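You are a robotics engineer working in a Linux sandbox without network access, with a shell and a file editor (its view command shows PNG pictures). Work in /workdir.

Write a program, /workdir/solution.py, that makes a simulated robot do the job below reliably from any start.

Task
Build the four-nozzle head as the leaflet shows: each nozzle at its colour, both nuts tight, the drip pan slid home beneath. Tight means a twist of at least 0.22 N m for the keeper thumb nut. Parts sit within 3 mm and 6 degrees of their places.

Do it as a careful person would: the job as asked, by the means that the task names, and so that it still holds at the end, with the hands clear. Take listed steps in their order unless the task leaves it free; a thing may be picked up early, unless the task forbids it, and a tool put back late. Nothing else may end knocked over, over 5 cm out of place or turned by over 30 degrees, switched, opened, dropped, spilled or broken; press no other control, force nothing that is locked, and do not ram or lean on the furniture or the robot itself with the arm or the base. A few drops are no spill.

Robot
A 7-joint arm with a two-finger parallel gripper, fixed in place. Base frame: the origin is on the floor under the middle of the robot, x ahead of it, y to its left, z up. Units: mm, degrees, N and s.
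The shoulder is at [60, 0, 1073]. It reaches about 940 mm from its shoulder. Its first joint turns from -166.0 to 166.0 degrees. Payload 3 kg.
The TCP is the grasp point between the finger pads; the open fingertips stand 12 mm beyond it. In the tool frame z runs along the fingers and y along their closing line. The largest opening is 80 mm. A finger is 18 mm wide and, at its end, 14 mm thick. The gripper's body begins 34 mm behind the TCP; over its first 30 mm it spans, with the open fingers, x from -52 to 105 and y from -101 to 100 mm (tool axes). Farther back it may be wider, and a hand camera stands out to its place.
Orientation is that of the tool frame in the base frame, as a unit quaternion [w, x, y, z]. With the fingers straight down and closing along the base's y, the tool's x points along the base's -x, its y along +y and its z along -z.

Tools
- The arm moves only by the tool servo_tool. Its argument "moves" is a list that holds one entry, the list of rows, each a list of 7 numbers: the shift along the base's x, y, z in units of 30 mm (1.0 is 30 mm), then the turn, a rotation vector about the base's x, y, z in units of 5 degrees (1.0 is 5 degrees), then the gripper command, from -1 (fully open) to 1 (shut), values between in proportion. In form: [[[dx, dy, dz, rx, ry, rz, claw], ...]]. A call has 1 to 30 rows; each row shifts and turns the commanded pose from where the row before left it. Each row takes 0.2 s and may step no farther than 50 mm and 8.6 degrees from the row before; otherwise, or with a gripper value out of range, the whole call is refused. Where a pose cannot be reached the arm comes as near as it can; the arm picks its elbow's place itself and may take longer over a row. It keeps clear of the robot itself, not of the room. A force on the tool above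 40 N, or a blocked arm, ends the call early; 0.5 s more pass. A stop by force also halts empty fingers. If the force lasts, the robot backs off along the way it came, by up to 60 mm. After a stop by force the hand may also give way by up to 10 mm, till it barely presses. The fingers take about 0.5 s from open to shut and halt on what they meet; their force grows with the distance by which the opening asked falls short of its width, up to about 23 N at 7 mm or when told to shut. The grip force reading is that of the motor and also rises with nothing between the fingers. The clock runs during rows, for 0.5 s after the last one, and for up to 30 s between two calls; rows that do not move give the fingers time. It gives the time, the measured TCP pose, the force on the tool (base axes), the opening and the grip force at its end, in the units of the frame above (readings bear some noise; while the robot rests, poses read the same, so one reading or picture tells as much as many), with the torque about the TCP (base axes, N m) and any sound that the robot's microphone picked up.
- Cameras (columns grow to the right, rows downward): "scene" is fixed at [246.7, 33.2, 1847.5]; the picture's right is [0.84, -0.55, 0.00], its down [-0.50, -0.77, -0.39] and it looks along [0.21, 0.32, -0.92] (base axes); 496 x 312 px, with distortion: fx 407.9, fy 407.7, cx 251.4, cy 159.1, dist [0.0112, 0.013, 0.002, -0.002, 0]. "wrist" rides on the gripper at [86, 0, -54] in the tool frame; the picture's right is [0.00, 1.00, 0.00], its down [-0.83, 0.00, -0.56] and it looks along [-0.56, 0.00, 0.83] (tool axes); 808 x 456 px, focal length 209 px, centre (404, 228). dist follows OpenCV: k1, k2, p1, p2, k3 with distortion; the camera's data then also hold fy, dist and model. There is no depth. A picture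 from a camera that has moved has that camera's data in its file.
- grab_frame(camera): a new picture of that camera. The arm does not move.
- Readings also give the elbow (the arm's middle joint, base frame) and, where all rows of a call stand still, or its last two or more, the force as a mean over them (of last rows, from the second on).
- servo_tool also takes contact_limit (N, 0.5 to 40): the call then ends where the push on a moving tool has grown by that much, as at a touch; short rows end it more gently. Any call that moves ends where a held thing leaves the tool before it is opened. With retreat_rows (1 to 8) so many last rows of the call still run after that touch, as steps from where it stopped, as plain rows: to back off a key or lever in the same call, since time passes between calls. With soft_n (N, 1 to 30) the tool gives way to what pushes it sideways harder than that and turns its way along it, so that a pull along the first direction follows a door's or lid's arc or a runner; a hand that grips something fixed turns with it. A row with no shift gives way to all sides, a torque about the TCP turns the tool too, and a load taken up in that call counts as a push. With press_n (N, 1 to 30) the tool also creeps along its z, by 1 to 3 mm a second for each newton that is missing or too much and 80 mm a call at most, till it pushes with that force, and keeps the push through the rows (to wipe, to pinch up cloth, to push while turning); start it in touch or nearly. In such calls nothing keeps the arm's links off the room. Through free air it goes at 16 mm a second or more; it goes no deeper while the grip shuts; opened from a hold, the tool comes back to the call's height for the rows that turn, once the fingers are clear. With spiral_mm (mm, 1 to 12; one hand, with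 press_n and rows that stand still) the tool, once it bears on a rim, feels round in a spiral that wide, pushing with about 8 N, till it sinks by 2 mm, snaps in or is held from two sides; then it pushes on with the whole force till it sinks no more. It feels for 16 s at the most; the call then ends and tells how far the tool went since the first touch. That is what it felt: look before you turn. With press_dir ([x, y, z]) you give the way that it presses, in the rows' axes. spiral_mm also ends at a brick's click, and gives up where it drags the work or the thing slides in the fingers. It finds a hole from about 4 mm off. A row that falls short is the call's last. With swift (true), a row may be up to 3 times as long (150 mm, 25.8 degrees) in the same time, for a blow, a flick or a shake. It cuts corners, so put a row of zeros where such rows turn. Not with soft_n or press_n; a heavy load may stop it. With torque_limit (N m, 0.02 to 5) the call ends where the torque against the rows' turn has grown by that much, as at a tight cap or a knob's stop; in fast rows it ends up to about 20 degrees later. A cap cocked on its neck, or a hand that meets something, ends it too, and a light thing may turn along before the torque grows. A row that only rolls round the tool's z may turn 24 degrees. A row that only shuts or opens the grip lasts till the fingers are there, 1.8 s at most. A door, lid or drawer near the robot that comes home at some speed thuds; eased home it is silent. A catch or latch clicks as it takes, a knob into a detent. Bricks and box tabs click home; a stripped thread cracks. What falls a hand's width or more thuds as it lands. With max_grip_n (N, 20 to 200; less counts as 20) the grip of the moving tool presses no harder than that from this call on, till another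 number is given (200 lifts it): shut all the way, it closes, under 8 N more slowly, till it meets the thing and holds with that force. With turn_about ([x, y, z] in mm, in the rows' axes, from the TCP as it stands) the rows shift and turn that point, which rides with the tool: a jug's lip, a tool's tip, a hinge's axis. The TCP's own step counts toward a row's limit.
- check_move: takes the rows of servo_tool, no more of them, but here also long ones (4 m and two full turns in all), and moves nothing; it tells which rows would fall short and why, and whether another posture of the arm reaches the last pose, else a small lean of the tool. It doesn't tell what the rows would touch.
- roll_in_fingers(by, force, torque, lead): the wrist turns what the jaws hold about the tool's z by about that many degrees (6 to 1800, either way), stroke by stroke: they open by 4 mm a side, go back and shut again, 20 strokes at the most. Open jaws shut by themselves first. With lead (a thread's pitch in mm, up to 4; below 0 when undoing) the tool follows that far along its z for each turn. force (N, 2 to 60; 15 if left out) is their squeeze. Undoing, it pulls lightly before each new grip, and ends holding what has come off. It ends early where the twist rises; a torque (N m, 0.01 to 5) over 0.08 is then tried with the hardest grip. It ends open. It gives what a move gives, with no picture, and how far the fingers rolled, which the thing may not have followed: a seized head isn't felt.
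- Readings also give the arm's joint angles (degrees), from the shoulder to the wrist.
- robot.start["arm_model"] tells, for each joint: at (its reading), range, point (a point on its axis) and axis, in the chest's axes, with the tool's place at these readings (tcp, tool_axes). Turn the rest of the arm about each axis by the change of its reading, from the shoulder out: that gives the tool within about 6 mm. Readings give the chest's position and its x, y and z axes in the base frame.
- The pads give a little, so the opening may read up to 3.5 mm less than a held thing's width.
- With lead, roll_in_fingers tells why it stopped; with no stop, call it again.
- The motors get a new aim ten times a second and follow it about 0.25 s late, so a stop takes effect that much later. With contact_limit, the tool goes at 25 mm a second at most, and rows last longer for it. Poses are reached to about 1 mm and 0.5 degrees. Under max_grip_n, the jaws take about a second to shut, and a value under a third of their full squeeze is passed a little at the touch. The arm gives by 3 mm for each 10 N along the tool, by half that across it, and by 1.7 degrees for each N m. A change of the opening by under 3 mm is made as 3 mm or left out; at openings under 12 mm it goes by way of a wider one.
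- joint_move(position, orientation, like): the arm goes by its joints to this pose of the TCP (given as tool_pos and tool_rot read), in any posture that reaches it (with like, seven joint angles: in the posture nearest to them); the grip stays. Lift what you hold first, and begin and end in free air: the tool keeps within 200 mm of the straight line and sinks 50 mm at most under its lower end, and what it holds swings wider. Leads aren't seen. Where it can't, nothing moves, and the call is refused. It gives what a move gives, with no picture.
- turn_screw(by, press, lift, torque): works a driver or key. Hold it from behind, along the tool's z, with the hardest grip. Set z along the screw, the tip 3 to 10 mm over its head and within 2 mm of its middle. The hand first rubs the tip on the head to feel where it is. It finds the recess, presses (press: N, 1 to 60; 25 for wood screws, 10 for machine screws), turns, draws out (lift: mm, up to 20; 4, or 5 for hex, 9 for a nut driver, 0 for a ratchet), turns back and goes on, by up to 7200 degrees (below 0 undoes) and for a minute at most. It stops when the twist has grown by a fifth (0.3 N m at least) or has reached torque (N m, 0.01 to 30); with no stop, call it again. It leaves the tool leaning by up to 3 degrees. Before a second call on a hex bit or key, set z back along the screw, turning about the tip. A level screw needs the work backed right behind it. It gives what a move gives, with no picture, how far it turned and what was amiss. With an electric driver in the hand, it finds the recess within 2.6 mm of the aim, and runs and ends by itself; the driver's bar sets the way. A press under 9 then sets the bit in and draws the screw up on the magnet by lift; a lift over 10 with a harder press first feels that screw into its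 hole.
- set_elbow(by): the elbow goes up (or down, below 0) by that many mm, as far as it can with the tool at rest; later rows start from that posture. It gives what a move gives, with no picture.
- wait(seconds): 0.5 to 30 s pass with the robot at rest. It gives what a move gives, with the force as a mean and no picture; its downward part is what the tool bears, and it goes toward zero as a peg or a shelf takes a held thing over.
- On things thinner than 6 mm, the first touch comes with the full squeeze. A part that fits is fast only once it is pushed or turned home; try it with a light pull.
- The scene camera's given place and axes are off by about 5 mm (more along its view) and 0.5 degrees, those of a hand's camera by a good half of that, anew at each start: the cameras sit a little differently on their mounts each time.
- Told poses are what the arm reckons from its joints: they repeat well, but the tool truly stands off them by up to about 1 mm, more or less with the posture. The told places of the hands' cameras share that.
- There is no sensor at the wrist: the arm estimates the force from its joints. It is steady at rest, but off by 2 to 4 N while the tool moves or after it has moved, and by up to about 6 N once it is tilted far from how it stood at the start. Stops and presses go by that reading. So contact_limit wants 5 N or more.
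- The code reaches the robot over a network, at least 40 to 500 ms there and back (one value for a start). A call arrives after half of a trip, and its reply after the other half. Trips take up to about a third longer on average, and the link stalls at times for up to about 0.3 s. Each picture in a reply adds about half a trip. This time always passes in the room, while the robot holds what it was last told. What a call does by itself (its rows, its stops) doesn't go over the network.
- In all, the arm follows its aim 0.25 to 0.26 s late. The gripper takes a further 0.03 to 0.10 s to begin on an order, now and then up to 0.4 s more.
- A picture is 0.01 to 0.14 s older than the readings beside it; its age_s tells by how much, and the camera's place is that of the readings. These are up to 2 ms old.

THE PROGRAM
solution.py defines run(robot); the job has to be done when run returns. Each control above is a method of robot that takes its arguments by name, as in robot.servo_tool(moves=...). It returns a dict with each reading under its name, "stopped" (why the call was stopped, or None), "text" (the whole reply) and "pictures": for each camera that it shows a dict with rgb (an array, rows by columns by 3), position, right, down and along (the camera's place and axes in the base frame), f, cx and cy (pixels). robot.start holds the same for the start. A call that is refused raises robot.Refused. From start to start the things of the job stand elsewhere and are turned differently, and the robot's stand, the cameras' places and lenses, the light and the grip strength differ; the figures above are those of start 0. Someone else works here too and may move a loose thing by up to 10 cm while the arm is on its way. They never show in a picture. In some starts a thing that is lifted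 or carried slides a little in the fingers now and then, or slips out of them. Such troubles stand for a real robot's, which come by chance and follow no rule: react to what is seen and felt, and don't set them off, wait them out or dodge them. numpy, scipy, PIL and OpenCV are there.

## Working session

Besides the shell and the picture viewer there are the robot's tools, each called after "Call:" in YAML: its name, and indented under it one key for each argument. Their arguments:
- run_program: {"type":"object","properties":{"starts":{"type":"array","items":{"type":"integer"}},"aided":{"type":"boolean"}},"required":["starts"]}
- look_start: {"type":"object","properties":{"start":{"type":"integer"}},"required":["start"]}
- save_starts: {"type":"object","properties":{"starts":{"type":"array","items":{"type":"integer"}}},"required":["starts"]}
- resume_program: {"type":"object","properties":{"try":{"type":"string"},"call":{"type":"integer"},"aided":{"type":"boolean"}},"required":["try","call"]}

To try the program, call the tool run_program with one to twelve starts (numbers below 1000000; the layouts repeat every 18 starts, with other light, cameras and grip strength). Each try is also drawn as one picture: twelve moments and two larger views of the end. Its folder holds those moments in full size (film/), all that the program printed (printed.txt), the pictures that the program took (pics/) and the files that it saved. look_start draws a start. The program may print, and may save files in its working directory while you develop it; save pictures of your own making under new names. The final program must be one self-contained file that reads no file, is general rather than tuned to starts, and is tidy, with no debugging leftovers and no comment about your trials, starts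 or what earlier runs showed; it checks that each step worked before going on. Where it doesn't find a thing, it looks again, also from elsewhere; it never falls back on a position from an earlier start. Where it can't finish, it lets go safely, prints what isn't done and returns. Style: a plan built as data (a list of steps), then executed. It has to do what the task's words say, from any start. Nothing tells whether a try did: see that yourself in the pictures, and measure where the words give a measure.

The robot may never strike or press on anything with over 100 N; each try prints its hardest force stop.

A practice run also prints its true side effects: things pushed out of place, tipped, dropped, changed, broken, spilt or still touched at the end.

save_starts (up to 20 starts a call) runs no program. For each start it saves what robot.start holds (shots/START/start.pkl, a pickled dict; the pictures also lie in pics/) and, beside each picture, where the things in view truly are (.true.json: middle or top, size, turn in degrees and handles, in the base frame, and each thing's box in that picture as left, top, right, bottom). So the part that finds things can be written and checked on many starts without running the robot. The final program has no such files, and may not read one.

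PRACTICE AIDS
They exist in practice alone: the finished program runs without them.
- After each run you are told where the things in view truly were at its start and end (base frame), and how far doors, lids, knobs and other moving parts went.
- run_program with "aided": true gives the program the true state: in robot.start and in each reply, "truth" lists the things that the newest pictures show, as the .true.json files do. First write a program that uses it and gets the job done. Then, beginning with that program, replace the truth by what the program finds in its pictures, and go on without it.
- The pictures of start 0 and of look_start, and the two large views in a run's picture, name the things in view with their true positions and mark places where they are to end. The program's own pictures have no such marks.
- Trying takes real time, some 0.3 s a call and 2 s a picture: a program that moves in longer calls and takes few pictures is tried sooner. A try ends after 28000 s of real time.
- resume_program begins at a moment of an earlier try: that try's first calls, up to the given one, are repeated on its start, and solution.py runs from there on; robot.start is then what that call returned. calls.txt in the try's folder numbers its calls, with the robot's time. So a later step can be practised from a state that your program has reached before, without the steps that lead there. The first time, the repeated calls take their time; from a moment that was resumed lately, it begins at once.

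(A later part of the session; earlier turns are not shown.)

```bash
cd /workdir; cat src/e_plan.py src/f_job.py
```

```text
# ---------------------------------------------------------------- choosing grasps and ways

# point: where the pads meet the part. floor: the height on it that the fingertips keep above while
# it is built in. tilts: the fingers' leans that suit building it in.
Grip = namedtuple("Grip", "point width floor tilts")
GRIPS = {PAN: Grip((0, -42, 14), 12, 4, (8, 16)), BUSH: Grip((0, 0, 20), 34, 15.5, (-16, 16)),
         SPACER: Grip((0, 0, 10), 22, 2, (-16, 16)), KEEPER: Grip((0, 0, 7), 36, 3.5, (-3, 3)),
         NUT: Grip((0, 0, 24), 33, 12, (-2, 2)),
         **{nozzle: Grip((0, 0, 43), 19, 31, (-50, 40)) for nozzle in NOZZLES.values()}}
TILTS = (0, 8, -8, 15, -15, 22, -22, 28, -28, 34, -34, -40, -45, -50)
HEADINGS = np.arange(0, 360, 15)
HOVER, SLACK, EASY_REACH = 42.0, 16.0, 560.0
Carry = namedtuple("Carry", "grasp goal heading")


def lean_of(T, heading):
    """How far the top of a pose's z axis leans towards the heading."""
    return bearing((T[2, 2], T[:3, 2] @ towards(heading)))


def centred(in_hand, shape):
    """A part's pose in the hand once the pads have closed on it, which squares it up between them."""
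    T = in_hand.copy()
    if not isinstance(shape, Turned):
        across = T[:3, 0 if shape is PAN else 1]
        square = Rotation.align_vectors([(0, np.sign(across[1]), 0)], [across])[0].as_matrix()
    else:
        square = Rotation.align_vectors([T[:3, 2] * (1, 0, 1)], [T[:3, 2]])[0].as_matrix()
    T = pose(rotation=square) @ T
    T[1, 3] = 0.0
    return T


def release_for(in_hand, goal, heading):
    """The stance at this heading that puts the held part's origin and axis where the goal has them."""
    s = stance(goal[:3, 3], heading, wrapped(bearing(-in_hand[[2, 0], 2]) - lean_of(goal, heading)))
    return moved(s, goal[:3, 3] - (tool(s) @ in_hand)[:3, 3])


def heading_for(in_hand, goal):
    """The heading that turns a held bar or pan as the goal has it."""
    return bearing(goal[:3, :3] @ in_hand[1, :3]) - 90


def tip_room(s):
    """The height of the fingertips' lowest corner."""
    return s[2] - FINGERTIP * np.cos(np.radians(s[4])) - 9 * abs(np.sin(np.radians(s[4])))


def headings_at(part):
    """The headings from which the fingers can close on a part as it lies."""
    if not isinstance(part.shape, Turned):
        first = bearing(part.T[:3, 1 if part.shape is PAN else 0])
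    elif abs(part.T[2, 2]) < 0.97:
        first = bearing(part.T[:3, 2])
    else:
        return HEADINGS + bearing(part.middle - SHOULDER)
    return [first, first + 180]


def raised(s, z, swerve):
    """The stance at this height over another, drawn in or pushed out as far as the arm's reach asks."""
    inward = towards(bearing(SHOULDER - s[:3]) + swerve) * np.sign(apart(s, SHOULDER) - EASY_REACH)
    options = [moved(np.r_[s[:2], z, s[3:]], pull * inward) for pull in range(0, 200, 20)]
    least_room = min(0.0, wrist_of(s)[1] - 0.1)
    return next((option for option in options
                 if all(wrist_of(t)[1] > least_room for t in between(s, option, 36, 9))), options[0])


class Planner:
    """Chooses stances and ways that keep clear of the bench's things and of the arm's limits."""

    def __init__(self, bench):
        self.bench = bench

    def worth(self, s, opening, rise, target, but=()):
        """How good a stance is to go down to from so far above, with the target in sight."""
        room = min(wrist_of(moved(s, h * UP))[1] for h in (0, rise))
        gaps = []
        for h in np.r_[0:rise:14, rise]:
            gaps.append(self.bench.clearance(moved(s, h * UP), opening, but))
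            if gaps[-1] < 1:
                return -np.inf
        eye = (tool(moved(s, 20 * UP)) @ CAMERA)[:3, 3]
        near = [thing for thing in self.bench.things if apart(thing.middle, target) < 12 or thing in but]
        hidden = any(block.hides(target[None], eye, 2)[0] for block in self.bench.blocks(*near)
                     if block.distance(target) > 8)
        turned = abs(s[3] - bearing(s[:3] - SHOULDER))
        return min(*gaps[1:], 9) + 4 * min(room, 1) - turned / 50 - abs(s[4]) / 8 - 8 * hidden

    def carry(self, part, places, rise, final, alongs=(0,)):
        """The best grasp of a part for one of the places, each a goal pose and a heading or None.

        final says that it is to be built in there; alongs are the places along a bar to try.
        """
        grip, best, best_worth = GRIPS[part.shape], None, -np.inf
        opening = grip.width + SLACK
        for along, tilt in itertools.product(alongs, TILTS):
            point, picks = apply(part.T, np.add(grip.point, (along, 0, 0))), []
            for heading in headings_at(part):
                s = stance(point, heading, tilt)
                in_hand = inverse(tool(s)) @ part.T
                ends = [(release_for(in_hand, goal, heading_for(in_hand, goal) if h is None else h), goal)
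                        for goal, h in places]
                low, high = grip.tilts if final else (-52, 40)
                ends = [(end, goal) for end, goal in ends if low - 0.5 <= end[4] <= high + 0.5]
                if ends:
                    end, goal = ends[0]
                    floors = (apply(part.T, part.shape.skin)[:, 2].min() + 2,
                              goal[2, 3] + grip.floor if final else TABLE + 2)
                    back = max(0, *((f - tip_room(e)) / np.cos(np.radians(e[4])) for f, e in zip(floors, (s, end))))
                    s = moved(s, -back * tool(s)[:3, 2])
                    if back < 11:
                        picks.append((self.worth(s, opening, HOVER, point) - abs(along) / 10, s, ends))
            for worth, s, ends in sorted(picks, key=lambda pick: -pick[0])[:2]:
                in_hand = inverse(tool(s)) @ part.T
                for rank, (end, goal) in enumerate(ends):
                    if worth + 13 - rank / 8 <= best_worth or worth == -np.inf:
                        break
                    end = release_for(in_hand, goal, end[3])
                    total = worth - rank / 8 + self.worth(moved(end, 4 * UP), grip.width + 10, rise, goal[:3, 3] + 5 * UP, [part])
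                    if total > best_worth:
                        best, best_worth = Carry(s, goal, end[3]), total
            if best_worth > 22 - abs(tilt) / 3 - abs(along) / 5:
                break
        note("carry", part.shape.name, final, best_worth, best and best.grasp, best and best.heading)
        return best

    def resting_places(self, part):
        """Lists of places on the table from which a part is easier to build in, the best list first."""
        shape = part.shape
        room, count = (130, 20) if shape in (PAN, KEEPER) else (100, 8) if shape in NOZZLES.values() else (55, 5)
        spots = [(*spot[:2], bearing(spot - SHOULDER)) for spot in self.bench.free_spots(part.middle, room, count, part)]
        if isinstance(shape, Turned):
            lean = angle(part.T[:3, 2], UP)
            lying = min(set(shape.leans()) - {0, 180}, key=lambda resting: abs(resting - lean))
            leans = [lying] if shape in NOZZLES.values() else [0, 14] + [97] * (lean > 110) + [lying] * (lean > 30)
            lists = [[(flat(x, y, azimuth + turned + side) @ shape.resting(lean), azimuth + turned)
                      for x, y, azimuth in spots for turned in (0, 180, 45, -45, 90, -90, 135)
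                      for side in ((0, 180) if lean else (0,))] for lean in leans]
        else:
            turns = (-90, -60, -120, -30, 0, -150, 30) if shape is PAN else range(0, 360, 30)
            lists = [[(flat(x, y, azimuth + turned), None) for x, y, azimuth in spots for turned in turns]]
        return [[(goal, heading) for goal, heading in places if self.bench.gap(shape, goal, [part]) > 18
                 and self.bench.from_edge(apply(goal, shape.skin)).min() > 10] for places in lists]

    def removal(self, part):
        """The grasp, and the place to set it down, by which a part is best moved; None if there is none."""
        alongs = (0, 20, -20) if part.shape is KEEPER else (0,)
        return next(filter(None, (self.carry(part, places, HOVER, False, alongs)
                                  for places in self.resting_places(part))), None)

    def drag(self, part):
        """A grasp near the end of a bar, and a place to draw it to, over the table, where it is easier to take."""
        bench, shares = self.bench, np.linspace(0.2, 1, 8)

        def ease(shift):
            point = apply(part.T, (0, 0, 16)) + shift
            worths = [self.worth(stance(point, heading), GRIPS[part.shape].width + SLACK, HOVER, point, [part])
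                      for heading in headings_at(part)]
            return max(*worths, -20 - abs(apart(point, SHOULDER) - EASY_REACH) / 5) - np.linalg.norm(shift) / 40

        least = min(8.0, bench.gap(part.shape, part.T, [part]) - 1)
        shifts = [distance * towards(way) for distance in (50, 110, 170) for way in range(0, 360, 15)]
        shifts = [shift for shift in shifts if bench.from_edge(apply(part.T, part.shape.skin) + shift).min() > 0
                  and all(bench.gap(part.shape, shifted(part.T, share * shift), [part]) > least for share in shares)]
        for shift in sorted(shifts, key=ease, reverse=True)[:15]:
            carry = self.carry(part, [(shifted(part.T, shift), None)], HOVER, False, (60, -60, 120, -120, 145, -145))
            if carry and all(bench.clearance(moved(carry.grasp, share * shift), 40, [part]) > 1 for share in shares):
                return carry
        return None

    def clear(self, path, opening, part, in_hand):
        """Whether the hand and what it holds can follow the path; the ends may be tighter."""
        stances = [s for a, b in itertools.pairwise(path) for s in between(a, b, 18, 9)]
        least_room = min(0.0, wrist_of(path[0])[1] - 0.2, wrist_of(path[-1])[1] - 0.2)
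        for s in stances[len(stances) // 2:] + stances[:len(stances) // 2]:
            out = min(apart(s, end) + 2 * np.abs(s[3:] - end[3:]).sum() for end in (path[0], path[-1]))
            margin = min(0.5 + out / 3, 12)
            if self.bench.clearance(s, opening, [part], least_room) < margin:
                return False
            if part and out > 1:
                T = tool(s) @ in_hand
                if min(self.bench.gap(part.shape, T, [part]), apply(T, part.shape.skin)[:, 2].min() - TABLE) < margin:
                    return False
        return True

    def way(self, start, end, opening, part=None, in_hand=None):
        """The lowest clear way between two stances: up or down, across, and up or down again."""
        middle = (start + end) / 2
        middle[:2] = (SHOULDER + EASY_REACH * towards(bearing(middle[:3] - SHOULDER)))[:2]
        detours = [], [np.r_[middle[:4], 0]], [np.r_[middle[:3], start[3:]], np.r_[middle[:3], end[3:]]]
        for swerve, z in itertools.product((0, 50, -50), np.r_[min(start[2], end[2]):1240:20]):
            for detour in detours:
                path = [start, raised(start, z, swerve), *(np.r_[s[:2], z, s[3:]] for s in detour),
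                        raised(end, z, swerve), end]
                if self.clear(path, opening, part, in_hand):
                    return path[1:]
        raise Trouble("there is no clear way for the hand")


# ---------------------------------------------------------------- finding and handling the parts

OVERVIEW = 1100.0
MARK = (-15.0, -22.0, 103.5)
MARK_TINTS = {"red": (-0.9, 0.0), "yellow": (-0.15, 1.0), "green": (0.8, 0.45), "blue": (0.6, -0.8)}


def around(radius, azimuth, z):
    """A point at this distance and bearing from the shoulder."""
    return (SHOULDER + radius * towards(azimuth)) * (1, 1, 0) + z * UP


class Hands:
    """Finds, fetches and sets down the parts."""

    def __init__(self, robot):
        self.arm, self.bench = Arm(robot), Bench()
        self.planner = Planner(self.bench)
        self.part, self.in_hand = None, None

    @property
    def frame(self):
        return self.bench.all(FRAME)[0]

    @property
    def facing(self):
        return bearing(self.frame.T[:3, 1])

    def travel(self, s):
        arm = self.arm
        arm.move(*self.planner.way(arm.stance, s, arm.opening, self.part, self.in_hand))
        arm.reckon()

    def views_from(self, stances):
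        """A picture from each stance, or from as little above it as leaves the hand clear."""
        views = []
        for s in stances:
            free = [t for t in (moved(s, h * UP) for h in range(0, 140, 20)) if self.bench.clearance(t, 80) > 15]
            if free:
                self.arm.claw = 80.0
                self.travel(free[0])
                views.append(self.arm.look())
        return views

    def overviews(self):
        """Stances from which the bench is seen from above to both sides of the frame."""
        azimuth = bearing(self.frame.middle - SHOULDER)
        radius = min(apart(self.frame.middle, SHOULDER) + 40, 670)
        return [stance(around(radius, azimuth + side * 8, OVERVIEW - 10), azimuth + side * 70, -15) for side in (-1, 1)]

    def about(self, point, height):
        """Stances from which a place on the bench is seen from three sides."""
        azimuth = bearing(point - SHOULDER)
        middle = around(np.clip(apart(point, SHOULDER), 390, 720), azimuth, TABLE + height)
        return [stance(middle - 30 * towards(azimuth + turned), azimuth + turned, -8) for turned in (-75, 15, 105)]

    def facing_frame(self, places):
        return [stance(apply(self.frame.T, at), self.facing + turned, tilt) for at, turned, tilt in places]

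    def survey(self):
        """Finds everything on the bench, and how the hand camera sits on its mount."""
        arm, bench = self.arm, self.bench
        scene = arm.scene()
        mat = scene.on_level(np.argwhere(scene.colours["mat"])[::7, ::-1], TABLE) - SHOULDER
        middle = bearing(unit(mat[np.hypot(mat[:, 0], mat[:, 1]) < 850]).sum(0))
        arm.move(np.r_[arm.stance[:2], OVERVIEW, arm.stance[3:]])
        bench.things, views = [], []
        for offsets in ((18, -18), (-55, 55)):
            if not bench.things:
                views += self.views_from(stance(around(450, middle + a, OVERVIEW), middle + a, -8) for a in offsets)
                bench.outline(views)
                bench.take_stock(views, [FRAME])
        if not bench.things:
            raise Trouble("the frame is not in sight")
        views += self.views_from(self.overviews())
        bench.things = []
        bench.take_stock(views, [shape for shape in STOCK if shape not in NOZZLES.values()])
        for nozzle in NOZZLES.values():
            bench.find_in_caddy(nozzle, views)
        if FRAME in bench.missing():
            raise Trouble("the frame is not in sight")
        frame = self.frame
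        close = self.views_from(self.facing_frame((
            ((60, 0, 200), 70, -10), ((0, 20, 250), 0, -25), ((-60, 0, 200), -70, -10), ((0, 10, 180), 0, 0))))
        result = fit(FRAME, frame.T, views + close, (10, 10, 1, 0, 0, 5), bench.blocks(frame),
                     (10, 6, 4, 3, 2, 1.5, 1.5), mount=arm.mount)
        note("frame", result.T, result.support, arm.mount[:3, 3])
        if result.support < 0.5:
            raise Trouble("the frame is not seen clearly")
        frame.T = result.T
        bench.things = [frame]
        bench.take_stock(views)
        for t in bench.things: note(t.shape.name, t.T)
        self.restock()

    def read_marks(self):
        """The hole for each colour, from the marks on the front of the bridge."""
        for at in ((0, -75, 165), (0, -100, 175), (10, -65, 185)):
            for view in self.views_from(self.facing_frame([(at, 0, 8)])):
                tints = np.array([view.tint(apply(self.frame.T, np.add(MARK, (x, 0, 0))),
                                            apply(self.frame.T, np.add(MARK, (x + 25, 0, 0)))) for x in HOLES])
                likeness = unit(tints) @ unit(np.array(list(MARK_TINTS.values()))).T
                colours = [list(MARK_TINTS)[i] for i in likeness.argmax(1)]
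                note("marks", colours, tints.ravel())
                if len(set(colours)) == len(HOLES) and np.linalg.norm(tints, axis=1).min() > 0.25:
                    return dict(zip(colours, HOLES))
        raise Trouble("the colour marks can't be read")

    def restock(self):
        """Looks for whatever is missing: where it was last, then farther and farther about."""
        bench = self.bench
        azimuth = bearing(self.frame.middle - SHOULDER)
        rounds = [self.about(thing.middle, height) for height in (190, 300) for thing in bench.lost]
        rounds += [self.about(around(600, azimuth + turned, 0), 300) for turned in (-35, 0, 35)]
        for stances in rounds:
            if set(bench.missing()) - {LEAFLET, CADDY}:
                views = self.views_from(stances)
                bench.strike_off(views)
                bench.take_stock(views, fallen=True)

    def refit(self, part, views, spread, reaches=(8, 5, 3, 2, 1.5)):
        """Corrects a part's pose from the pictures, which have to show it there."""
        result = fit(part.shape, part.T, views, spread, self.bench.blocks(part), reaches)
        note("refit", part.shape.name, result.T, result.support, result.count, "by", result.T[:3, 3] - part.T[:3, 3])
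        if result.support < SURE:
            self.bench.lose(part)
            raise Trouble(f"the {part.shape.name} is not where it was")
        part.T = result.T

    def pick(self, part, grasp):
        """Takes hold of a part, aiming the grasp anew from each closer look."""
        arm, grip, planned = self.arm, GRIPS[part.shape], part.T
        upright = isinstance(part.shape, Turned) and abs(part.T[2, 2]) > 0.97
        spin = 0 if upright and part.shape is not NUT else 30
        arm.claw = grip.width + SLACK + 14
        self.travel(moved(grasp, HOVER * UP))
        views = [arm.look()]
        if self.bench.strike_off(views):
            raise Trouble("something on the bench has been moved")
        self.refit(part, views, (10, 10, 0.5, 0, 0, spin))
        if upright:
            grasp = moved(grasp, part.T[:3, 3] - planned[:3, 3])
        else:
            grasp = stance_of(part.T @ inverse(planned) @ tool(grasp))
        arm.claw = grip.width + SLACK
        arm.move(moved(grasp, (HOVER - 6) * UP), moved(grasp, 8 * UP), step=15)
        arm.settle(grasp)
        views.append(arm.look())
        self.refit(part, views, (2, 2, 1, 0, 0, spin / 5), (3, 2, 1.5))
        arm.grip(0)
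        note("gripped", arm.opening, (inverse(views[-1].tool) @ part.T)[:3, 3], arm.T[:3, 3] - views[-1].tool[:3, 3])
        if not grip.width - 7 < arm.opening < grip.width + 3:
            self.bench.lose(part)
            raise Trouble(f"the fingers missed the {part.shape.name}")
        self.part, self.in_hand = part, centred(inverse(views[-1].tool) @ part.T, part.shape)

    def lift(self):
        """Lifts the held part out of the caddy or its seat, and over the small parts."""
        upright = (self.arm.T @ self.in_hand)[2, 2] > 0.9
        self.arm.rise(86 if self.part.shape in NOZZLES.values() and upright else 36)

    def check_hold(self, view):
        """Measures how the part sits in the fingers. Returns how far it has slid; None if it isn't made out."""
        shape, held, heading = self.part.shape, view.tool @ self.in_hand, self.arm.stance[3]
        best = first = fit(shape, held, [view], (2, 0.5, 3, 0, 4, 0), reaches=(4, 3, 2, 1.5), heading=heading)
        to_beat = first.support + 0.08
        if first.support < 0.65:
            for drop, pitch in itertools.product((0, 5, -5, 10), (0, -8, 8, -18, 18, -30, 30, -45, 45)):
                guess = nudged(held, np.r_[-drop * UP, pitch * view.tool[:3, 1]], view.tool[:3, 3])
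                other = fit(shape, guess, [view], (4, 0.5, 4, 0, 6, 0), heading=heading)
                worth = other.support - max(0.0, angle(other.T[:3, 2], held[:3, 2]) - 4) / 120
                if other.count > 20 and worth > to_beat:
                    best, to_beat = other, worth
        slide = np.abs(apply(best.T, shape.skin) - apply(held, shape.skin)).max()
        note("hold", (inverse(view.tool) @ best.T)[:3, 3], self.in_hand[:3, 3], lean_of(best.T, heading) - lean_of(held, heading), first.support, best.support, best.count, "slide", slide)
        if best.support < SURE:
            return None
        if slide < 2 and isinstance(shape, Turned):
            best = fit(shape, held, [view], (1, 0.5, 0.1, 0, 0.3, 0), reaches=(2, 1.5), heading=heading)
        self.in_hand = centred(inverse(view.tool) @ best.T, shape)
        self.part.T = view.tool @ self.in_hand
        return slide

    def release(self):
        """Opens the fingers from the part and lifts them off it."""
        part = self.part
        self.arm.ease()
        part.T = self.arm.T @ self.in_hand
        self.arm.grip(GRIPS[part.shape].width + 10)
        self.part = None
        self.arm.rise(HOVER)
        return part

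    def set_down(self, goal, heading):
        """Puts the held part on the table. Unless it was put squarely on its foot, it is then looked for."""
        self.travel(moved(release_for(self.in_hand, goal, heading), HOVER * UP))
        view = self.arm.look()
        if self.bench.strike_off([view], self.part):
            raise Trouble("something on the bench has been moved")
        slide = self.check_hold(view)
        s = release_for(self.in_hand, goal, heading)
        if abs(s[4] - self.arm.stance[4]) > 8:
            s = moved(self.arm.stance, -HOVER * UP)
        s[2] += max(0.0, TABLE + 1 - tip_room(s))
        self.arm.move(moved(s, 20 * UP), step=15)
        self.arm.advance(s, -UP)
        part = self.release()
        if slide is None or angle(part.T[:3, 2], UP) > 5:
            self.bench.lose(part)
        else:
            part.T = flat(*part.T[:2, 3], bearing(part.T[:3, 0]))

    def shift(self, part):
        """Moves a part to a free place that is easy to reach, upright if it can. Returns whether it could."""
        if carry := self.planner.removal(part):
            self.pick(part, carry.grasp)
            self.lift()
            self.set_down(carry.goal, carry.heading)
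            return True
        if part.shape is KEEPER and (carry := self.planner.drag(part)):
            self.pick(part, carry.grasp)
            self.arm.move(moved(self.arm.stance, (carry.goal - part.T)[:3, 3] * (1, 1, 0) + UP), step=12, contact_limit=15)
            self.release()
            part.T = flat(*part.T[:2, 3], bearing(part.T[:3, 0]))
            return True
        return False

    def fetch(self, shape, places, rise):
        """Takes a part so that it can be built in at one of the places. Returns that place.

        One that lies out of reach or the wrong way for that is first set down in a better place;
        failing that, a small part that lies close to it is.
        """
        for _ in range(5):
            self.restock()
            parts = sorted(self.bench.loose(shape), key=lambda part: apart(part.middle, self.arm.T[:3, 3]))
            if not parts:
                raise Trouble(f"no {shape.name} is in sight")
            for part in parts:
                if carry := self.planner.carry(part, places, rise, True):
                    self.pick(part, carry.grasp)
                    self.lift()
                    return carry.goal, carry.heading
            neighbours = [thing for part in parts for thing in self.bench.others(*parts)
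                          if thing.loose and thing.shape in (BUSH, SPACER, NUT)
                          and apart(thing.middle, apply(part.T, GRIPS[shape].point)) < 65]
            if not any(self.shift(thing) for thing in parts + neighbours):
                self.bench.lose(parts[0])
                break
        raise Trouble(f"the {shape.name} lies where the fingers can't take it")

    def back_off(self):
        """Lifts the hand, and what it holds, out of a tight place."""
        arm, part = self.arm, self.part
        arm.ease()
        for _ in range(5):
            above = moved(arm.stance, 25 * UP)
            gaps = [self.bench.clearance(arm.stance, arm.opening, [part], -np.inf)]
            if part:
                gaps.append(self.bench.gap(part.shape, arm.T @ self.in_hand, [part]))
            if min(gaps) > 12 or wrist_of(above)[1] < min(0.0, wrist_of(arm.stance)[1]):
                break
            arm.follow(between(arm.stance, above, 12, 5))

    def let_go(self):
        """Sets down whatever the fingers still hold on a free spot, and backs off."""
        part = self.part
        if part and self.arm.opening < GRIPS[part.shape].width - 9:
            self.part = None
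            self.bench.lose(Thing(part.shape, self.arm.T @ self.in_hand))
            self.bench.lose(part)
        elif part:
            self.back_off()
            part.T = self.arm.T @ self.in_hand
            for goal, heading in itertools.chain(*self.planner.resting_places(part)):
                heading = heading_for(self.in_hand, goal) if heading is None else heading
                s = moved(release_for(self.in_hand, goal, heading), 4 * UP)
                if abs(s[4]) < 55 and self.planner.worth(s, self.arm.opening + 10, HOVER, goal[:3, 3], [part]) > -np.inf:
                    return self.set_down(goal, heading)
            raise Trouble(f"there is no place to set the {part.shape.name} down")
        else:
            self.arm.grip(max(self.arm.claw, self.arm.opening + 10))
        self.back_off()
```

```bash
cd /workdir; cat src/g_build.py; cat dev/harness.py dev/mk.sh dev/lg.sh dev/sub.py
```

```text
# ---------------------------------------------------------------- building the head

# seat: the part's pose on the frame. entry: how far above its seat it begins to fit.
Step = namedtuple("Step", "title action shape seat entry")
ATTEMPTS = 8
THREAD_PITCH, TIGHT = 1.25, 0.35
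PAN_ENTRY, HANDLE_END, NOZZLE_SEAT = -56.0, -64.0, 120.0


class Builder(Hands):
    """Carries out the steps and checks each of them."""

    def line_up(self, seat, heading, rise):
        """Holds the part so far over its seat, measuring both from there. Returns the stance at the seat."""
        frame = self.frame.T
        for _ in range(4):
            s = release_for(self.in_hand, frame @ seat, heading)
            self.travel(moved(s, rise * UP))
            view = self.arm.look()
            slide = self.check_hold(view)
            if slide is None:
                raise Trouble(f"the {self.part.shape.name} can't be made out in the fingers")
            near = fit(FRAME, frame, [view], (2, 2, 1, 0, 0, 0.3), self.bench.blocks(self.frame), (3, 2, 1.5))
            note("near", (inverse(self.frame.T) @ near.T)[:3, 3], near.support, near.count)
            if near.support > SURE:
                frame = near.T
            s = release_for(self.in_hand, frame @ seat, heading)
            if min(self.bench.clearance(moved(s, h * UP), self.arm.opening + 6, [self.part]) for h in (2, 20, rise)) < -1:
                break
            if slide < 3:
                return s
        raise Trouble(f"the {self.part.shape.name} has slid too far in the fingers")

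    def take_for(self, step, seat):
        """Fetches the step's part, unless it is still in hand. Returns its seat and the hand's heading there."""
        goal = self.frame.T @ seat
        if isinstance(step.shape, Turned):
            places = [(goal, self.facing + turned) for turned in sorted(wrapped(HEADINGS), key=abs)]
        else:
            places = [(goal @ flat(0, 0, turned, 0), None) for turned in ((0,) if step.shape is PAN else (0, 180))]
        goal, heading = self.fetch(step.shape, places, step.entry + 12)
        return inverse(self.frame.T) @ goal, heading

    def lower_in(self, step, seat, heading, slack):
        """Lowers the held part onto its seat. Where it catches, it is felt in or lined up again."""
        arm = self.arm
        for _ in range(3):
            s = self.line_up(seat, heading, step.entry + 12)
            arm.settle(moved(s, (step.entry + 3) * UP))
            short = arm.advance(s, -UP)
            note("short", short, arm.T[:3, 3] - s[:3])
            for width in (3, 4):
                if short > slack:
                    arm.follow([arm.stance] * 3, press_n=8, spiral_mm=width, press_dir=[0, 0, -1])
                    short = arm.T[2, 3] - s[2]
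                    note("spiral", short, arm.T[:3, 3] - s[:3])
            if short <= slack:
                return
            arm.move(np.r_[arm.stance[:2], s[2] + step.entry + 12, s[3:]], step=12)
        raise Trouble(f"the {step.shape.name} does not go into its place")

    def over_seat(self, step, views, heights=(0,)):
        """The pose in which the pictures show the step's part on its seat or straight over it, or None."""
        seat = self.frame.T @ step.seat
        others = self.bench.blocks(*(t for t in self.bench.all(step.shape) if apart(t.T[:3, 3], seat[:3, 3]) < 30))
        spin = 30 if step.shape is NUT else 0 if isinstance(step.shape, Turned) else 1
        fits = [fit(step.shape, seat @ flat(0, 0, turned, z), views, (2, 2, 3, 0, 0, spin), others, (5, 3, 2, 1.5))
                for z in heights for turned in ((0, 24, 48) if step.shape is NUT else (0,))]
        best = max(fits, key=lambda found: found.support * (found.count > 15))
        note("seated", step.shape.name, (inverse(seat) @ best.T)[:3, 3], best.support, best.count)
        return best.T if best.support > SURE and best.count > 15 and apart(best.T[:3, 3], seat[:3, 3]) < 2.5 else None

    def seated(self, step, T):
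        return T is not None and np.linalg.norm((T - self.frame.T @ step.seat)[:3, 3]) < 2.5

    def accept(self, step, part, views):
        """Books a part as built in, if the pictures, or else a second look, show it in its place."""
        self.bench.lose(part)
        if not (self.seated(step, self.over_seat(step, views))
                or self.seated(step, self.over_seat(step, self.look_at(step)))):
            raise Trouble(f"the {step.shape.name} is not seen in its place")
        self.bench.lost.remove(part)
        self.bench.things.append(Thing(step.shape, self.frame.T @ step.seat, loose=False))

    def look_at(self, step):
        x, y, z = step.seat[:3, 3] + step.shape.high * UP
        at, tilt = ((x, -90, 90), 0) if step.shape is PAN else ((x, -10, z + 45), 0)
        return self.views_from(self.facing_frame([(at, turned, tilt) for turned in (-25, 25)]))

    def insert(self, step):
        self.lower_in(step, *self.take_for(step, step.seat), slack=2.2)
        self.accept(step, self.release(), [self.arm.look()])

    def slide_in(self, step):
        """Sets the pan between its rails, slides it in by its handle and pushes it the last of the way."""
        arm, bench, inward = self.arm, self.bench, self.frame.T[:3, 1]
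        self.restock()
        for thing in list(bench.things):
            if thing.shape in GRIPS and thing.shape is not PAN and bench.gap(APRON, self.frame.T, bench.others(thing)) < 3:
                if not self.shift(thing):
                    raise Trouble(f"the {thing.shape.name} lies in the pan's way")
        self.lower_in(step, *self.take_for(step, pose((0, PAN_ENTRY, PLATE_TOP))), slack=2.5)
        arm.ease()
        start = moved(arm.stance, 0.3 * UP)
        travel = max(d for d in range(0, 46, 2) if d == 0 or
                     self.bench.clearance(moved(start, d * inward + 4 * UP), 24, [self.part]) > 4)
        if arm.follow(between(start, moved(start, travel * inward), 5, 5), contact_limit=15):
            arm.move(start, step=8)
            raise Trouble("the drip pan catches on its way in")
        pan = self.part
        pan.T = arm.T @ self.in_hand
        arm.grip(24)
        self.part = None
        end = apply(pan.T, (0, HANDLE_END, 0))
        pushing = stance(end * (1, 1, 0) + (TABLE + PLATE_TOP + 18) * UP - 10.6 * inward, self.facing, 8)
        arm.move(moved(arm.stance, -10 * inward), moved(pushing, -8 * inward), step=10)
        arm.grip(0)
        left = (apply(self.frame.T @ step.seat, (0, HANDLE_END, 0)) - end) @ inward
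        short = arm.advance(moved(pushing, left * inward), inward)
        note("pan", travel, left, short)
        pan.T = shifted(pan.T, (left - short) * inward)
        arm.move(moved(arm.stance, -18 * inward), moved(arm.stance, 45 * UP - 22 * inward), step=12)
        arm.grip(60)
        self.accept(step, pan, [arm.look()])

    def make_room(self, step):
        """Moves aside the parts that the fingers could not take any more with the nozzles in the frame."""
        self.restock()
        later = copy.copy(self.bench)
        standing = [Thing(nozzle, self.frame.T @ pose((x, 0, NOZZLE_SEAT))) for nozzle, x in zip(NOZZLES.values(), HOLES)]
        for part in [thing for shape in (SPACER, KEEPER, NUT) for thing in self.bench.loose(shape)]:
            later.things = self.bench.things + standing
            if not Planner(later).removal(part):
                self.shift(part)

    def start_nut(self, step):
        """Takes hold of the nut that is on the stud already, or else fetches one and sets it there."""
        stud = (self.frame.T @ step.seat)[:3, 3]
        for nut in self.bench.loose(NUT):
            if apart(nut.middle, stud) < 5:
                point = apply(nut.T, GRIPS[NUT].point)
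                return self.pick(nut, max((stance(point, heading) for heading in HEADINGS),
                                          key=lambda s: self.planner.worth(s, GRIPS[NUT].width + SLACK, HOVER, point)))
        self.lower_in(step._replace(entry=2), *self.take_for(step, shifted(step.seat, 8 * UP)), slack=3.5)
        if np.linalg.norm(apply(self.in_hand, GRIPS[NUT].point)) > 4 or abs(self.arm.stance[4]) > 3.5:
            raise Trouble("the thumb nut has slid too far in the fingers")

    def screw_on(self, step):
        """Rolls a nut down its stud till it is tight."""
        arm = self.arm
        self.start_nut(step)
        nut, self.part = self.part, None
        nut.T = self.frame.T @ step.seat
        self.bench.lose(nut)
        heading, wrist = arm.stance[3], arm.reply["joint angles"][6]
        for _ in range(5):
            if stopped := arm.call("roll_in_fingers", by=720, force=15, torque=TIGHT, lead=THREAD_PITCH):
                break
        arm.grip(max(arm.opening, GRIPS[NUT].width + 12))
        arm.rise(HOVER)
        arm.turn_back(heading, wrist)
        if "torque asked for" not in (stopped or ""):
            raise Trouble("the thumb nut is not tight yet")
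        self.accept(step, nut, [arm.look()])

    def persist(self, action, *arguments):
        """Tries an action again and again, setting things right after each trouble."""
        for attempt in range(ATTEMPTS):
            try:
                if attempt:
                    self.let_go()
                return action(*arguments)
            except Trouble as trouble:
                print(f"Trouble: {trouble}")
                note("TROUBLE", trouble)
                last = trouble
        raise last

    def carry_out(self, step):
        """Does a step. If its part was lost over its seat, that is the first place to look for it."""
        for part in list(self.bench.lost):
            if part.shape is step.shape and apart(part.T[:3, 3], (self.frame.T @ step.seat)[:3, 3]) < 25:
                T = self.over_seat(step, self.look_at(step), range(0, step.entry + 1, 4))
                if T is not None:
                    done = self.seated(step, T) and step.shape is not NUT
                    self.bench.lost.remove(part)
                    self.bench.things.append(Thing(step.shape, T, loose=not done))
                    if done:
                        return
        step.action(self, step)

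    def stand_clear(self):
        self.arm.claw = self.arm.claw if self.part else 80.0
        azimuth = bearing(self.arm.T[:3, 3] - SHOULDER)
        self.travel(stance(around(400, azimuth, OVERVIEW - 40), azimuth))


def make_plan(holes, colours):
    """The leaflet's steps, given the hole of each colour and the order in which to take the nozzles."""
    return [
        Step("slide the drip pan home", Builder.slide_in, PAN, pose((0, 3, PLATE_TOP)), 16),
        *(Step(f"seat guide bush {i}", Builder.insert, BUSH, pose((x, 0, 96)), 14) for i, x in enumerate(HOLES, 1)),
        Step("make room around the frame", Builder.make_room, None, None, None),
        *(Step(f"put the {colour} nozzle in at its mark", Builder.insert, NOZZLES[colour], pose((holes[colour], 0, NOZZLE_SEAT)), 72)
          for colour in colours),
        *(Step(f"put spacer {i} on its stud", Builder.insert, SPACER, pose((x, 0, BRIDGE_TOP)), 35)
          for i, x in enumerate(STUDS, 1)),
        Step("lay the keeper bar over the nozzles", Builder.insert, KEEPER, pose((0, 0, 125)), 51),
        *(Step(f"screw thumb nut {i} tight", Builder.screw_on, NUT, pose((x, 0, 135)), 10) for i, x in enumerate(STUDS, 1)),
    ]


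def run(robot):
    builder, steps = Builder(robot), None
    try:
        builder.persist(builder.survey)
        holes = builder.persist(builder.read_marks)
        reach = {thing.shape: apart(thing.middle, SHOULDER) for thing in builder.bench.things}
        steps = make_plan(holes, sorted(holes, key=lambda colour: reach.get(NOZZLES[colour], np.inf)))
        while steps:
            note("STEP", steps[0].title); checkpoint(builder, holes, steps)
            builder.persist(builder.carry_out, steps[0])
            print(f"Done: {steps.pop(0).title}")
    except Trouble as trouble:
        print(f"Stopped: {trouble}")
        print("Not done:", "; ".join(step.title for step in steps) if steps else "the whole job")
    for action in (builder.let_go, builder.stand_clear):
        try:
            action()
        except Trouble as trouble:
            print(f"Trouble in clearing away: {trouble}")


# ================================================================ development harness
import pickle, time
np.set_printoptions(suppress=True, precision=2, linewidth=170)
LOG = open("log.txt", "w"); T0 = time.process_time()
def note(*items):
    def show(x):
        if isinstance(x, np.ndarray) and x.shape == (4, 4):
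            return f"{x[:3,3].round(2)} yaw {bearing(x[:3,0]):.2f} lean {angle(x[:3,2],UP):.2f}"
        if isinstance(x, (float, np.floating)): return f"{x:.2f}"
        return str(x)
    print(*map(show, items), file=LOG, flush=True)
class Spy:
    def __init__(self, robot):
        self.robot, self.start, self.Refused, self.n, self.pics, self.opening = robot, robot.start, robot.Refused, 0, 0, robot.start["opening"]
        self.truth = None
    def __getattr__(self, name):
        def call(**kw):
            self.n += 1
            try:
                r = getattr(self.robot, name)(**kw)
            except self.robot.Refused as e:
                note(f"  #{self.n} {name} REFUSED", e); raise
            self.truth = r.get("truth", self.truth)
            if name == "grab_frame":
                pic = r["pictures"][kw["camera"]]
                pickle.dump((kw["camera"], pic, self.opening, r.get("truth")), open(f"v{self.n:03d}.pkl", "wb"))
                note(f"  #{self.n} picture", kw["camera"])
            elif name != "check_move":
                self.opening = r["opening"]
                known = ('t','tool_pos','tool_rot','force','wrist_torque','opening','grip_force','joint angles','elbow','chest position','chest axes',"joints allow a turn about the tool's z of",'truth')
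                extra = [l for l in r["text"].split("\n") if l.split(":")[0] not in known and not l.startswith("mean f")]
                opts = {k: v for k, v in kw.items() if k != "moves"}
                note(f"  #{self.n}", name if name != "servo_tool" else f"{len(kw['moves'][0])}r", opts or "", "t", r["t"], r["tool_pos"], "F", r["force"], "o", r["opening"], r["grip_force"], "j", np.round(r["joint angles"]).astype(int)[[2,3,4,5,6]], *extra)
            return r
        return call
def checkpoint(H, holes, steps):
    n = H.arm.robot.n
    note("  checkpoint", n, "cpu", time.process_time() - T0)
    pack = lambda things: [(t.shape.name, t.T, t.loose) for t in things]
    pickle.dump((pack(H.bench.things), H.arm.mount, H.bench.grid, H.bench.inland, n, holes, [s.title for s in steps], pack(H.bench.lost)), open(f'state{n:03d}.pkl', 'wb'))
def load_state(H, path):
    th, mount, H.bench.grid, H.bench.inland, n, holes, titles, lost = pickle.load(open('/workdir/runs/' + path + '.pkl', 'rb'))
    names = {s.name: s for s in STOCK}
    H.bench.things = [Thing(names[k], T, l) for k, T, l in th]; H.arm.mount = mount; H.arm.claw = H.arm.opening
    H.bench.lost = [Thing(names[k], T, l) for k, T, l in lost]
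    plan = {s.title: s for s in make_plan(holes, list(holes))}
    return holes, [plan[t] for t in titles]
_print = print
def print(*a, **k):
    if "file" in k or not str(a[0]).startswith(("Done", "Not done")): _print(*a, **k)
_run = run
def run(robot):
    _run(Spy(robot))
def resume(robot, path, count=99):
    H = Builder(Spy(robot)); holes, steps = load_state(H, path)
    for step in steps[:count]:
        note("STEP", step.title); checkpoint(H, holes, steps[steps.index(step):] if False else [s for s in steps[[t.title for t in steps].index(step.title):]])
        H.persist(H.carry_out, step); print("Done:", step.title)
# mk.sh [state [count]]: builds the development program
cd /workdir; cat src/*.py dev/harness.py > solution.py
if [ -n "$1" ]; then printf 'def run(robot):\n    resume(robot, "%s", %s)\n' "$1" "${2:-99}" >> solution.py; fi
python -m pyflakes solution.py 2>/dev/null; python -m py_compile solution.py
# lg.sh run from to : compact log between two patterns, without robot calls
awk "/$2/,/${3:-NEVER}/" runs/$1/log.txt | grep -v -E "^  #|^advance|^found" | sed 's/  */ /g; s/\[ /[/g; s/ \]/]/g; s/lean 0.00//' | cut -c1-${4:-130}
def sub(f,a,b):
    s=open(f).read(); assert s.count(a)==1,(f,a,s.count(a)); open(f,'w').write(s.replace(a,b))
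A,B,C,D,E,F,G=[f'/workdir/src/{n}.py' for n in 'a_geometry b_vision c_arm d_bench e_plan f_job g_build'.split()]
```

```bash
cd /workdir; ls runs; ls runs/022_start10 | head -80; grep -n -E "STEP|TROUBLE|fallen|carry" runs/022_start10/log.txt | cut -c1-220 | head -80
```

```text
002_start1
003_start0
004_start0
005_start0
006_start0
007_start0
007_start1
007_start12
007_start3
007_start4
007_start9
008_start0
009_start1
010_start0
010_start1
010_start10
010_start12
010_start7
011_start0
011_start1
011_start7
012_start1
013_start1
014_start1
015_start1
016_start1
017_start1
018_start1
019_start1
020_start0
020_start15
020_start2
020_start3
020_start6
020_start7
021_start10
021_start11
021_start12
021_start13
021_start15
021_start4
021_start5
021_start7
021_start8
021_start9
022_start0
022_start10
022_start14
022_start16
022_start17
022_start4
022_start7
022_start8
022_start9
calls.txt
film
film.png
log.txt
pics
printed.txt
solution.py
state020.pkl
state046.pkl
state063.pkl
state081.pkl
state100.pkl
v001.pkl
v004.pkl
v006.pkl
v008.pkl
v010.pkl
v012.pkl
v014.pkl
v016.pkl
v018.pkl
v020.pkl
v022.pkl
v026.pkl
v031.pkl
v046.pkl
v048.pkl
v051.pkl
v055.pkl
v063.pkl
v065.pkl
v068.pkl
v072.pkl
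v081.pkl
v083.pkl
v087.pkl
v091.pkl
v100.pkl
v102.pkl
v105.pkl
v111.pkl
v113.pkl
v115.pkl
v119.pkl
v121.pkl
v123.pkl
v127.pkl
v129.pkl
v131.pkl
v135.pkl
v137.pkl
v139.pkl
v143.pkl
v145.pkl
v147.pkl
v151.pkl
v153.pkl
v155.pkl
v159.pkl
v161.pkl
v163.pkl
v165.pkl
v167.pkl
v169.pkl
103:STEP slide the drip pan home
105:carry drip pan True 13.03 [506.51 236.49 757.03 221.58   8.  ] 44.95
143:STEP seat guide bush 1
145:carry guide bush True 25.59 [300.17 407.32 767.6   59.48   0.  ] 44.95
172:STEP seat guide bush 2
174:carry guide bush True 25.09 [583.39 430.99 767.54  39.47   0.  ] 59.95
202:STEP seat guide bush 3
204:carry guide bush True 25.19 [549.56 323.73 767.49  63.48   0.  ] 44.95
233:STEP seat guide bush 4
235:carry guide bush True 20.59 [831.58 288.6  769.39  20.51  15.  ] 44.95
247:TROUBLE the part slipped out of the fingers
255:fallen guide bush 0.89 [923.73 159.5  750.32] yaw -21.07 lean 68.00 0.49 166 [0.85 0.89 0.83 0.87 0.95 0.91 0.9  0.92]
256:carry guide bush True -inf None None
257:carry guide bush False -inf None None
258:carry guide bush False -inf None None
259:carry guide bush False -inf None None
260:TROUBLE the guide bush lies where the fingers can't take it
269:fallen guide bush 0.91 [951.84 143.69 749.65] yaw 150.68 lean 68.00 0.45 218 [1.03 1.07 1.04 1.   1.02 1.09 0.81 1.11]
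270:carry guide bush True -inf None None
271:carry guide bush False -inf None None
272:carry guide bush False -inf None None
273:carry guide bush False -inf None None
274:TROUBLE the guide bush lies where the fingers can't take it
283:fallen guide bush 0.91 [940.37 163.42 750.5 ] yaw -96.19 lean 68.00 0.44 218 [1.09 1.03 1.04 1.02 1.04 1.09 1.08 1.07]
284:carry guide bush True -inf None None
285:carry guide bush False -inf None None
286:carry guide bush False -inf None None
287:carry guide bush False -inf None None
288:TROUBLE the guide bush lies where the fingers can't take it
297:fallen guide bush 0.92 [941.07 163.32 750.32] yaw -98.43 lean 68.00 0.42 218 [1.07 1.01 1.07 1.   1.05 1.02 1.02 1.01]
298:carry guide bush True -inf None None
299:carry guide bush False -inf None None
300:carry guide bush False -inf None None
301:carry guide bush False -inf None None
302:TROUBLE the guide bush lies where the fingers can't take it
311:fallen guide bush 0.93 [949.8  141.8  749.96] yaw 141.21 lean 68.00 0.43 221 [0.99 1.02 1.04 1.05 1.07 1.05 1.09 0.82]
312:carry guide bush True -inf None None
313:carry guide bush False -inf None None
314:carry guide bush False -inf None None
315:carry guide bush False -inf None None
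316:TROUBLE the guide bush lies where the fingers can't take it
325:fallen guide bush 0.91 [948.83 141.31 750.04] yaw 136.90 lean 68.00 0.44 227 [1.06 1.08 1.02 1.06 1.03 1.07 1.03 1.1 ]
326:carry guide bush True -inf None None
327:carry guide bush False -inf None None
328:carry guide bush False -inf None None
329:carry guide bush False -inf None None
330:TROUBLE the guide bush lies where the fingers can't take it
339:fallen guide bush 0.91 [949.77 142.12 750.02] yaw 140.24 lean 68.00 0.39 223 [0.94 0.99 1.05 1.   1.03 1.05 0.97 1.04]
340:fallen guide bush 0.56 [1016.94  513.53  750.42] yaw 49.48 lean 68.00 0.22 93 [0.49 0.48 0.47 0.48 0.41 0.5  0.53 0.43]
341:fallen guide bush 0.55 [479.09  56.28 750.51] yaw 46.20 lean 68.00 0.12 134 [0.52 0.53 0.5  0.55 0.5  0.56 0.57 0.54]
348:fallen guide bush 0.89 [950.63 159.69 757.05] yaw -145.05 lean 90.00 0.47 236 [1.06 0.98 1.06 1.05 1.04 1.07 0.92 0.88]
349:carry guide bush True -inf None None
350:carry guide bush False -inf None None
351:carry guide bush False -inf None None
352:carry guide bush False -inf None None
353:TROUBLE the guide bush lies where the fingers can't take it
```

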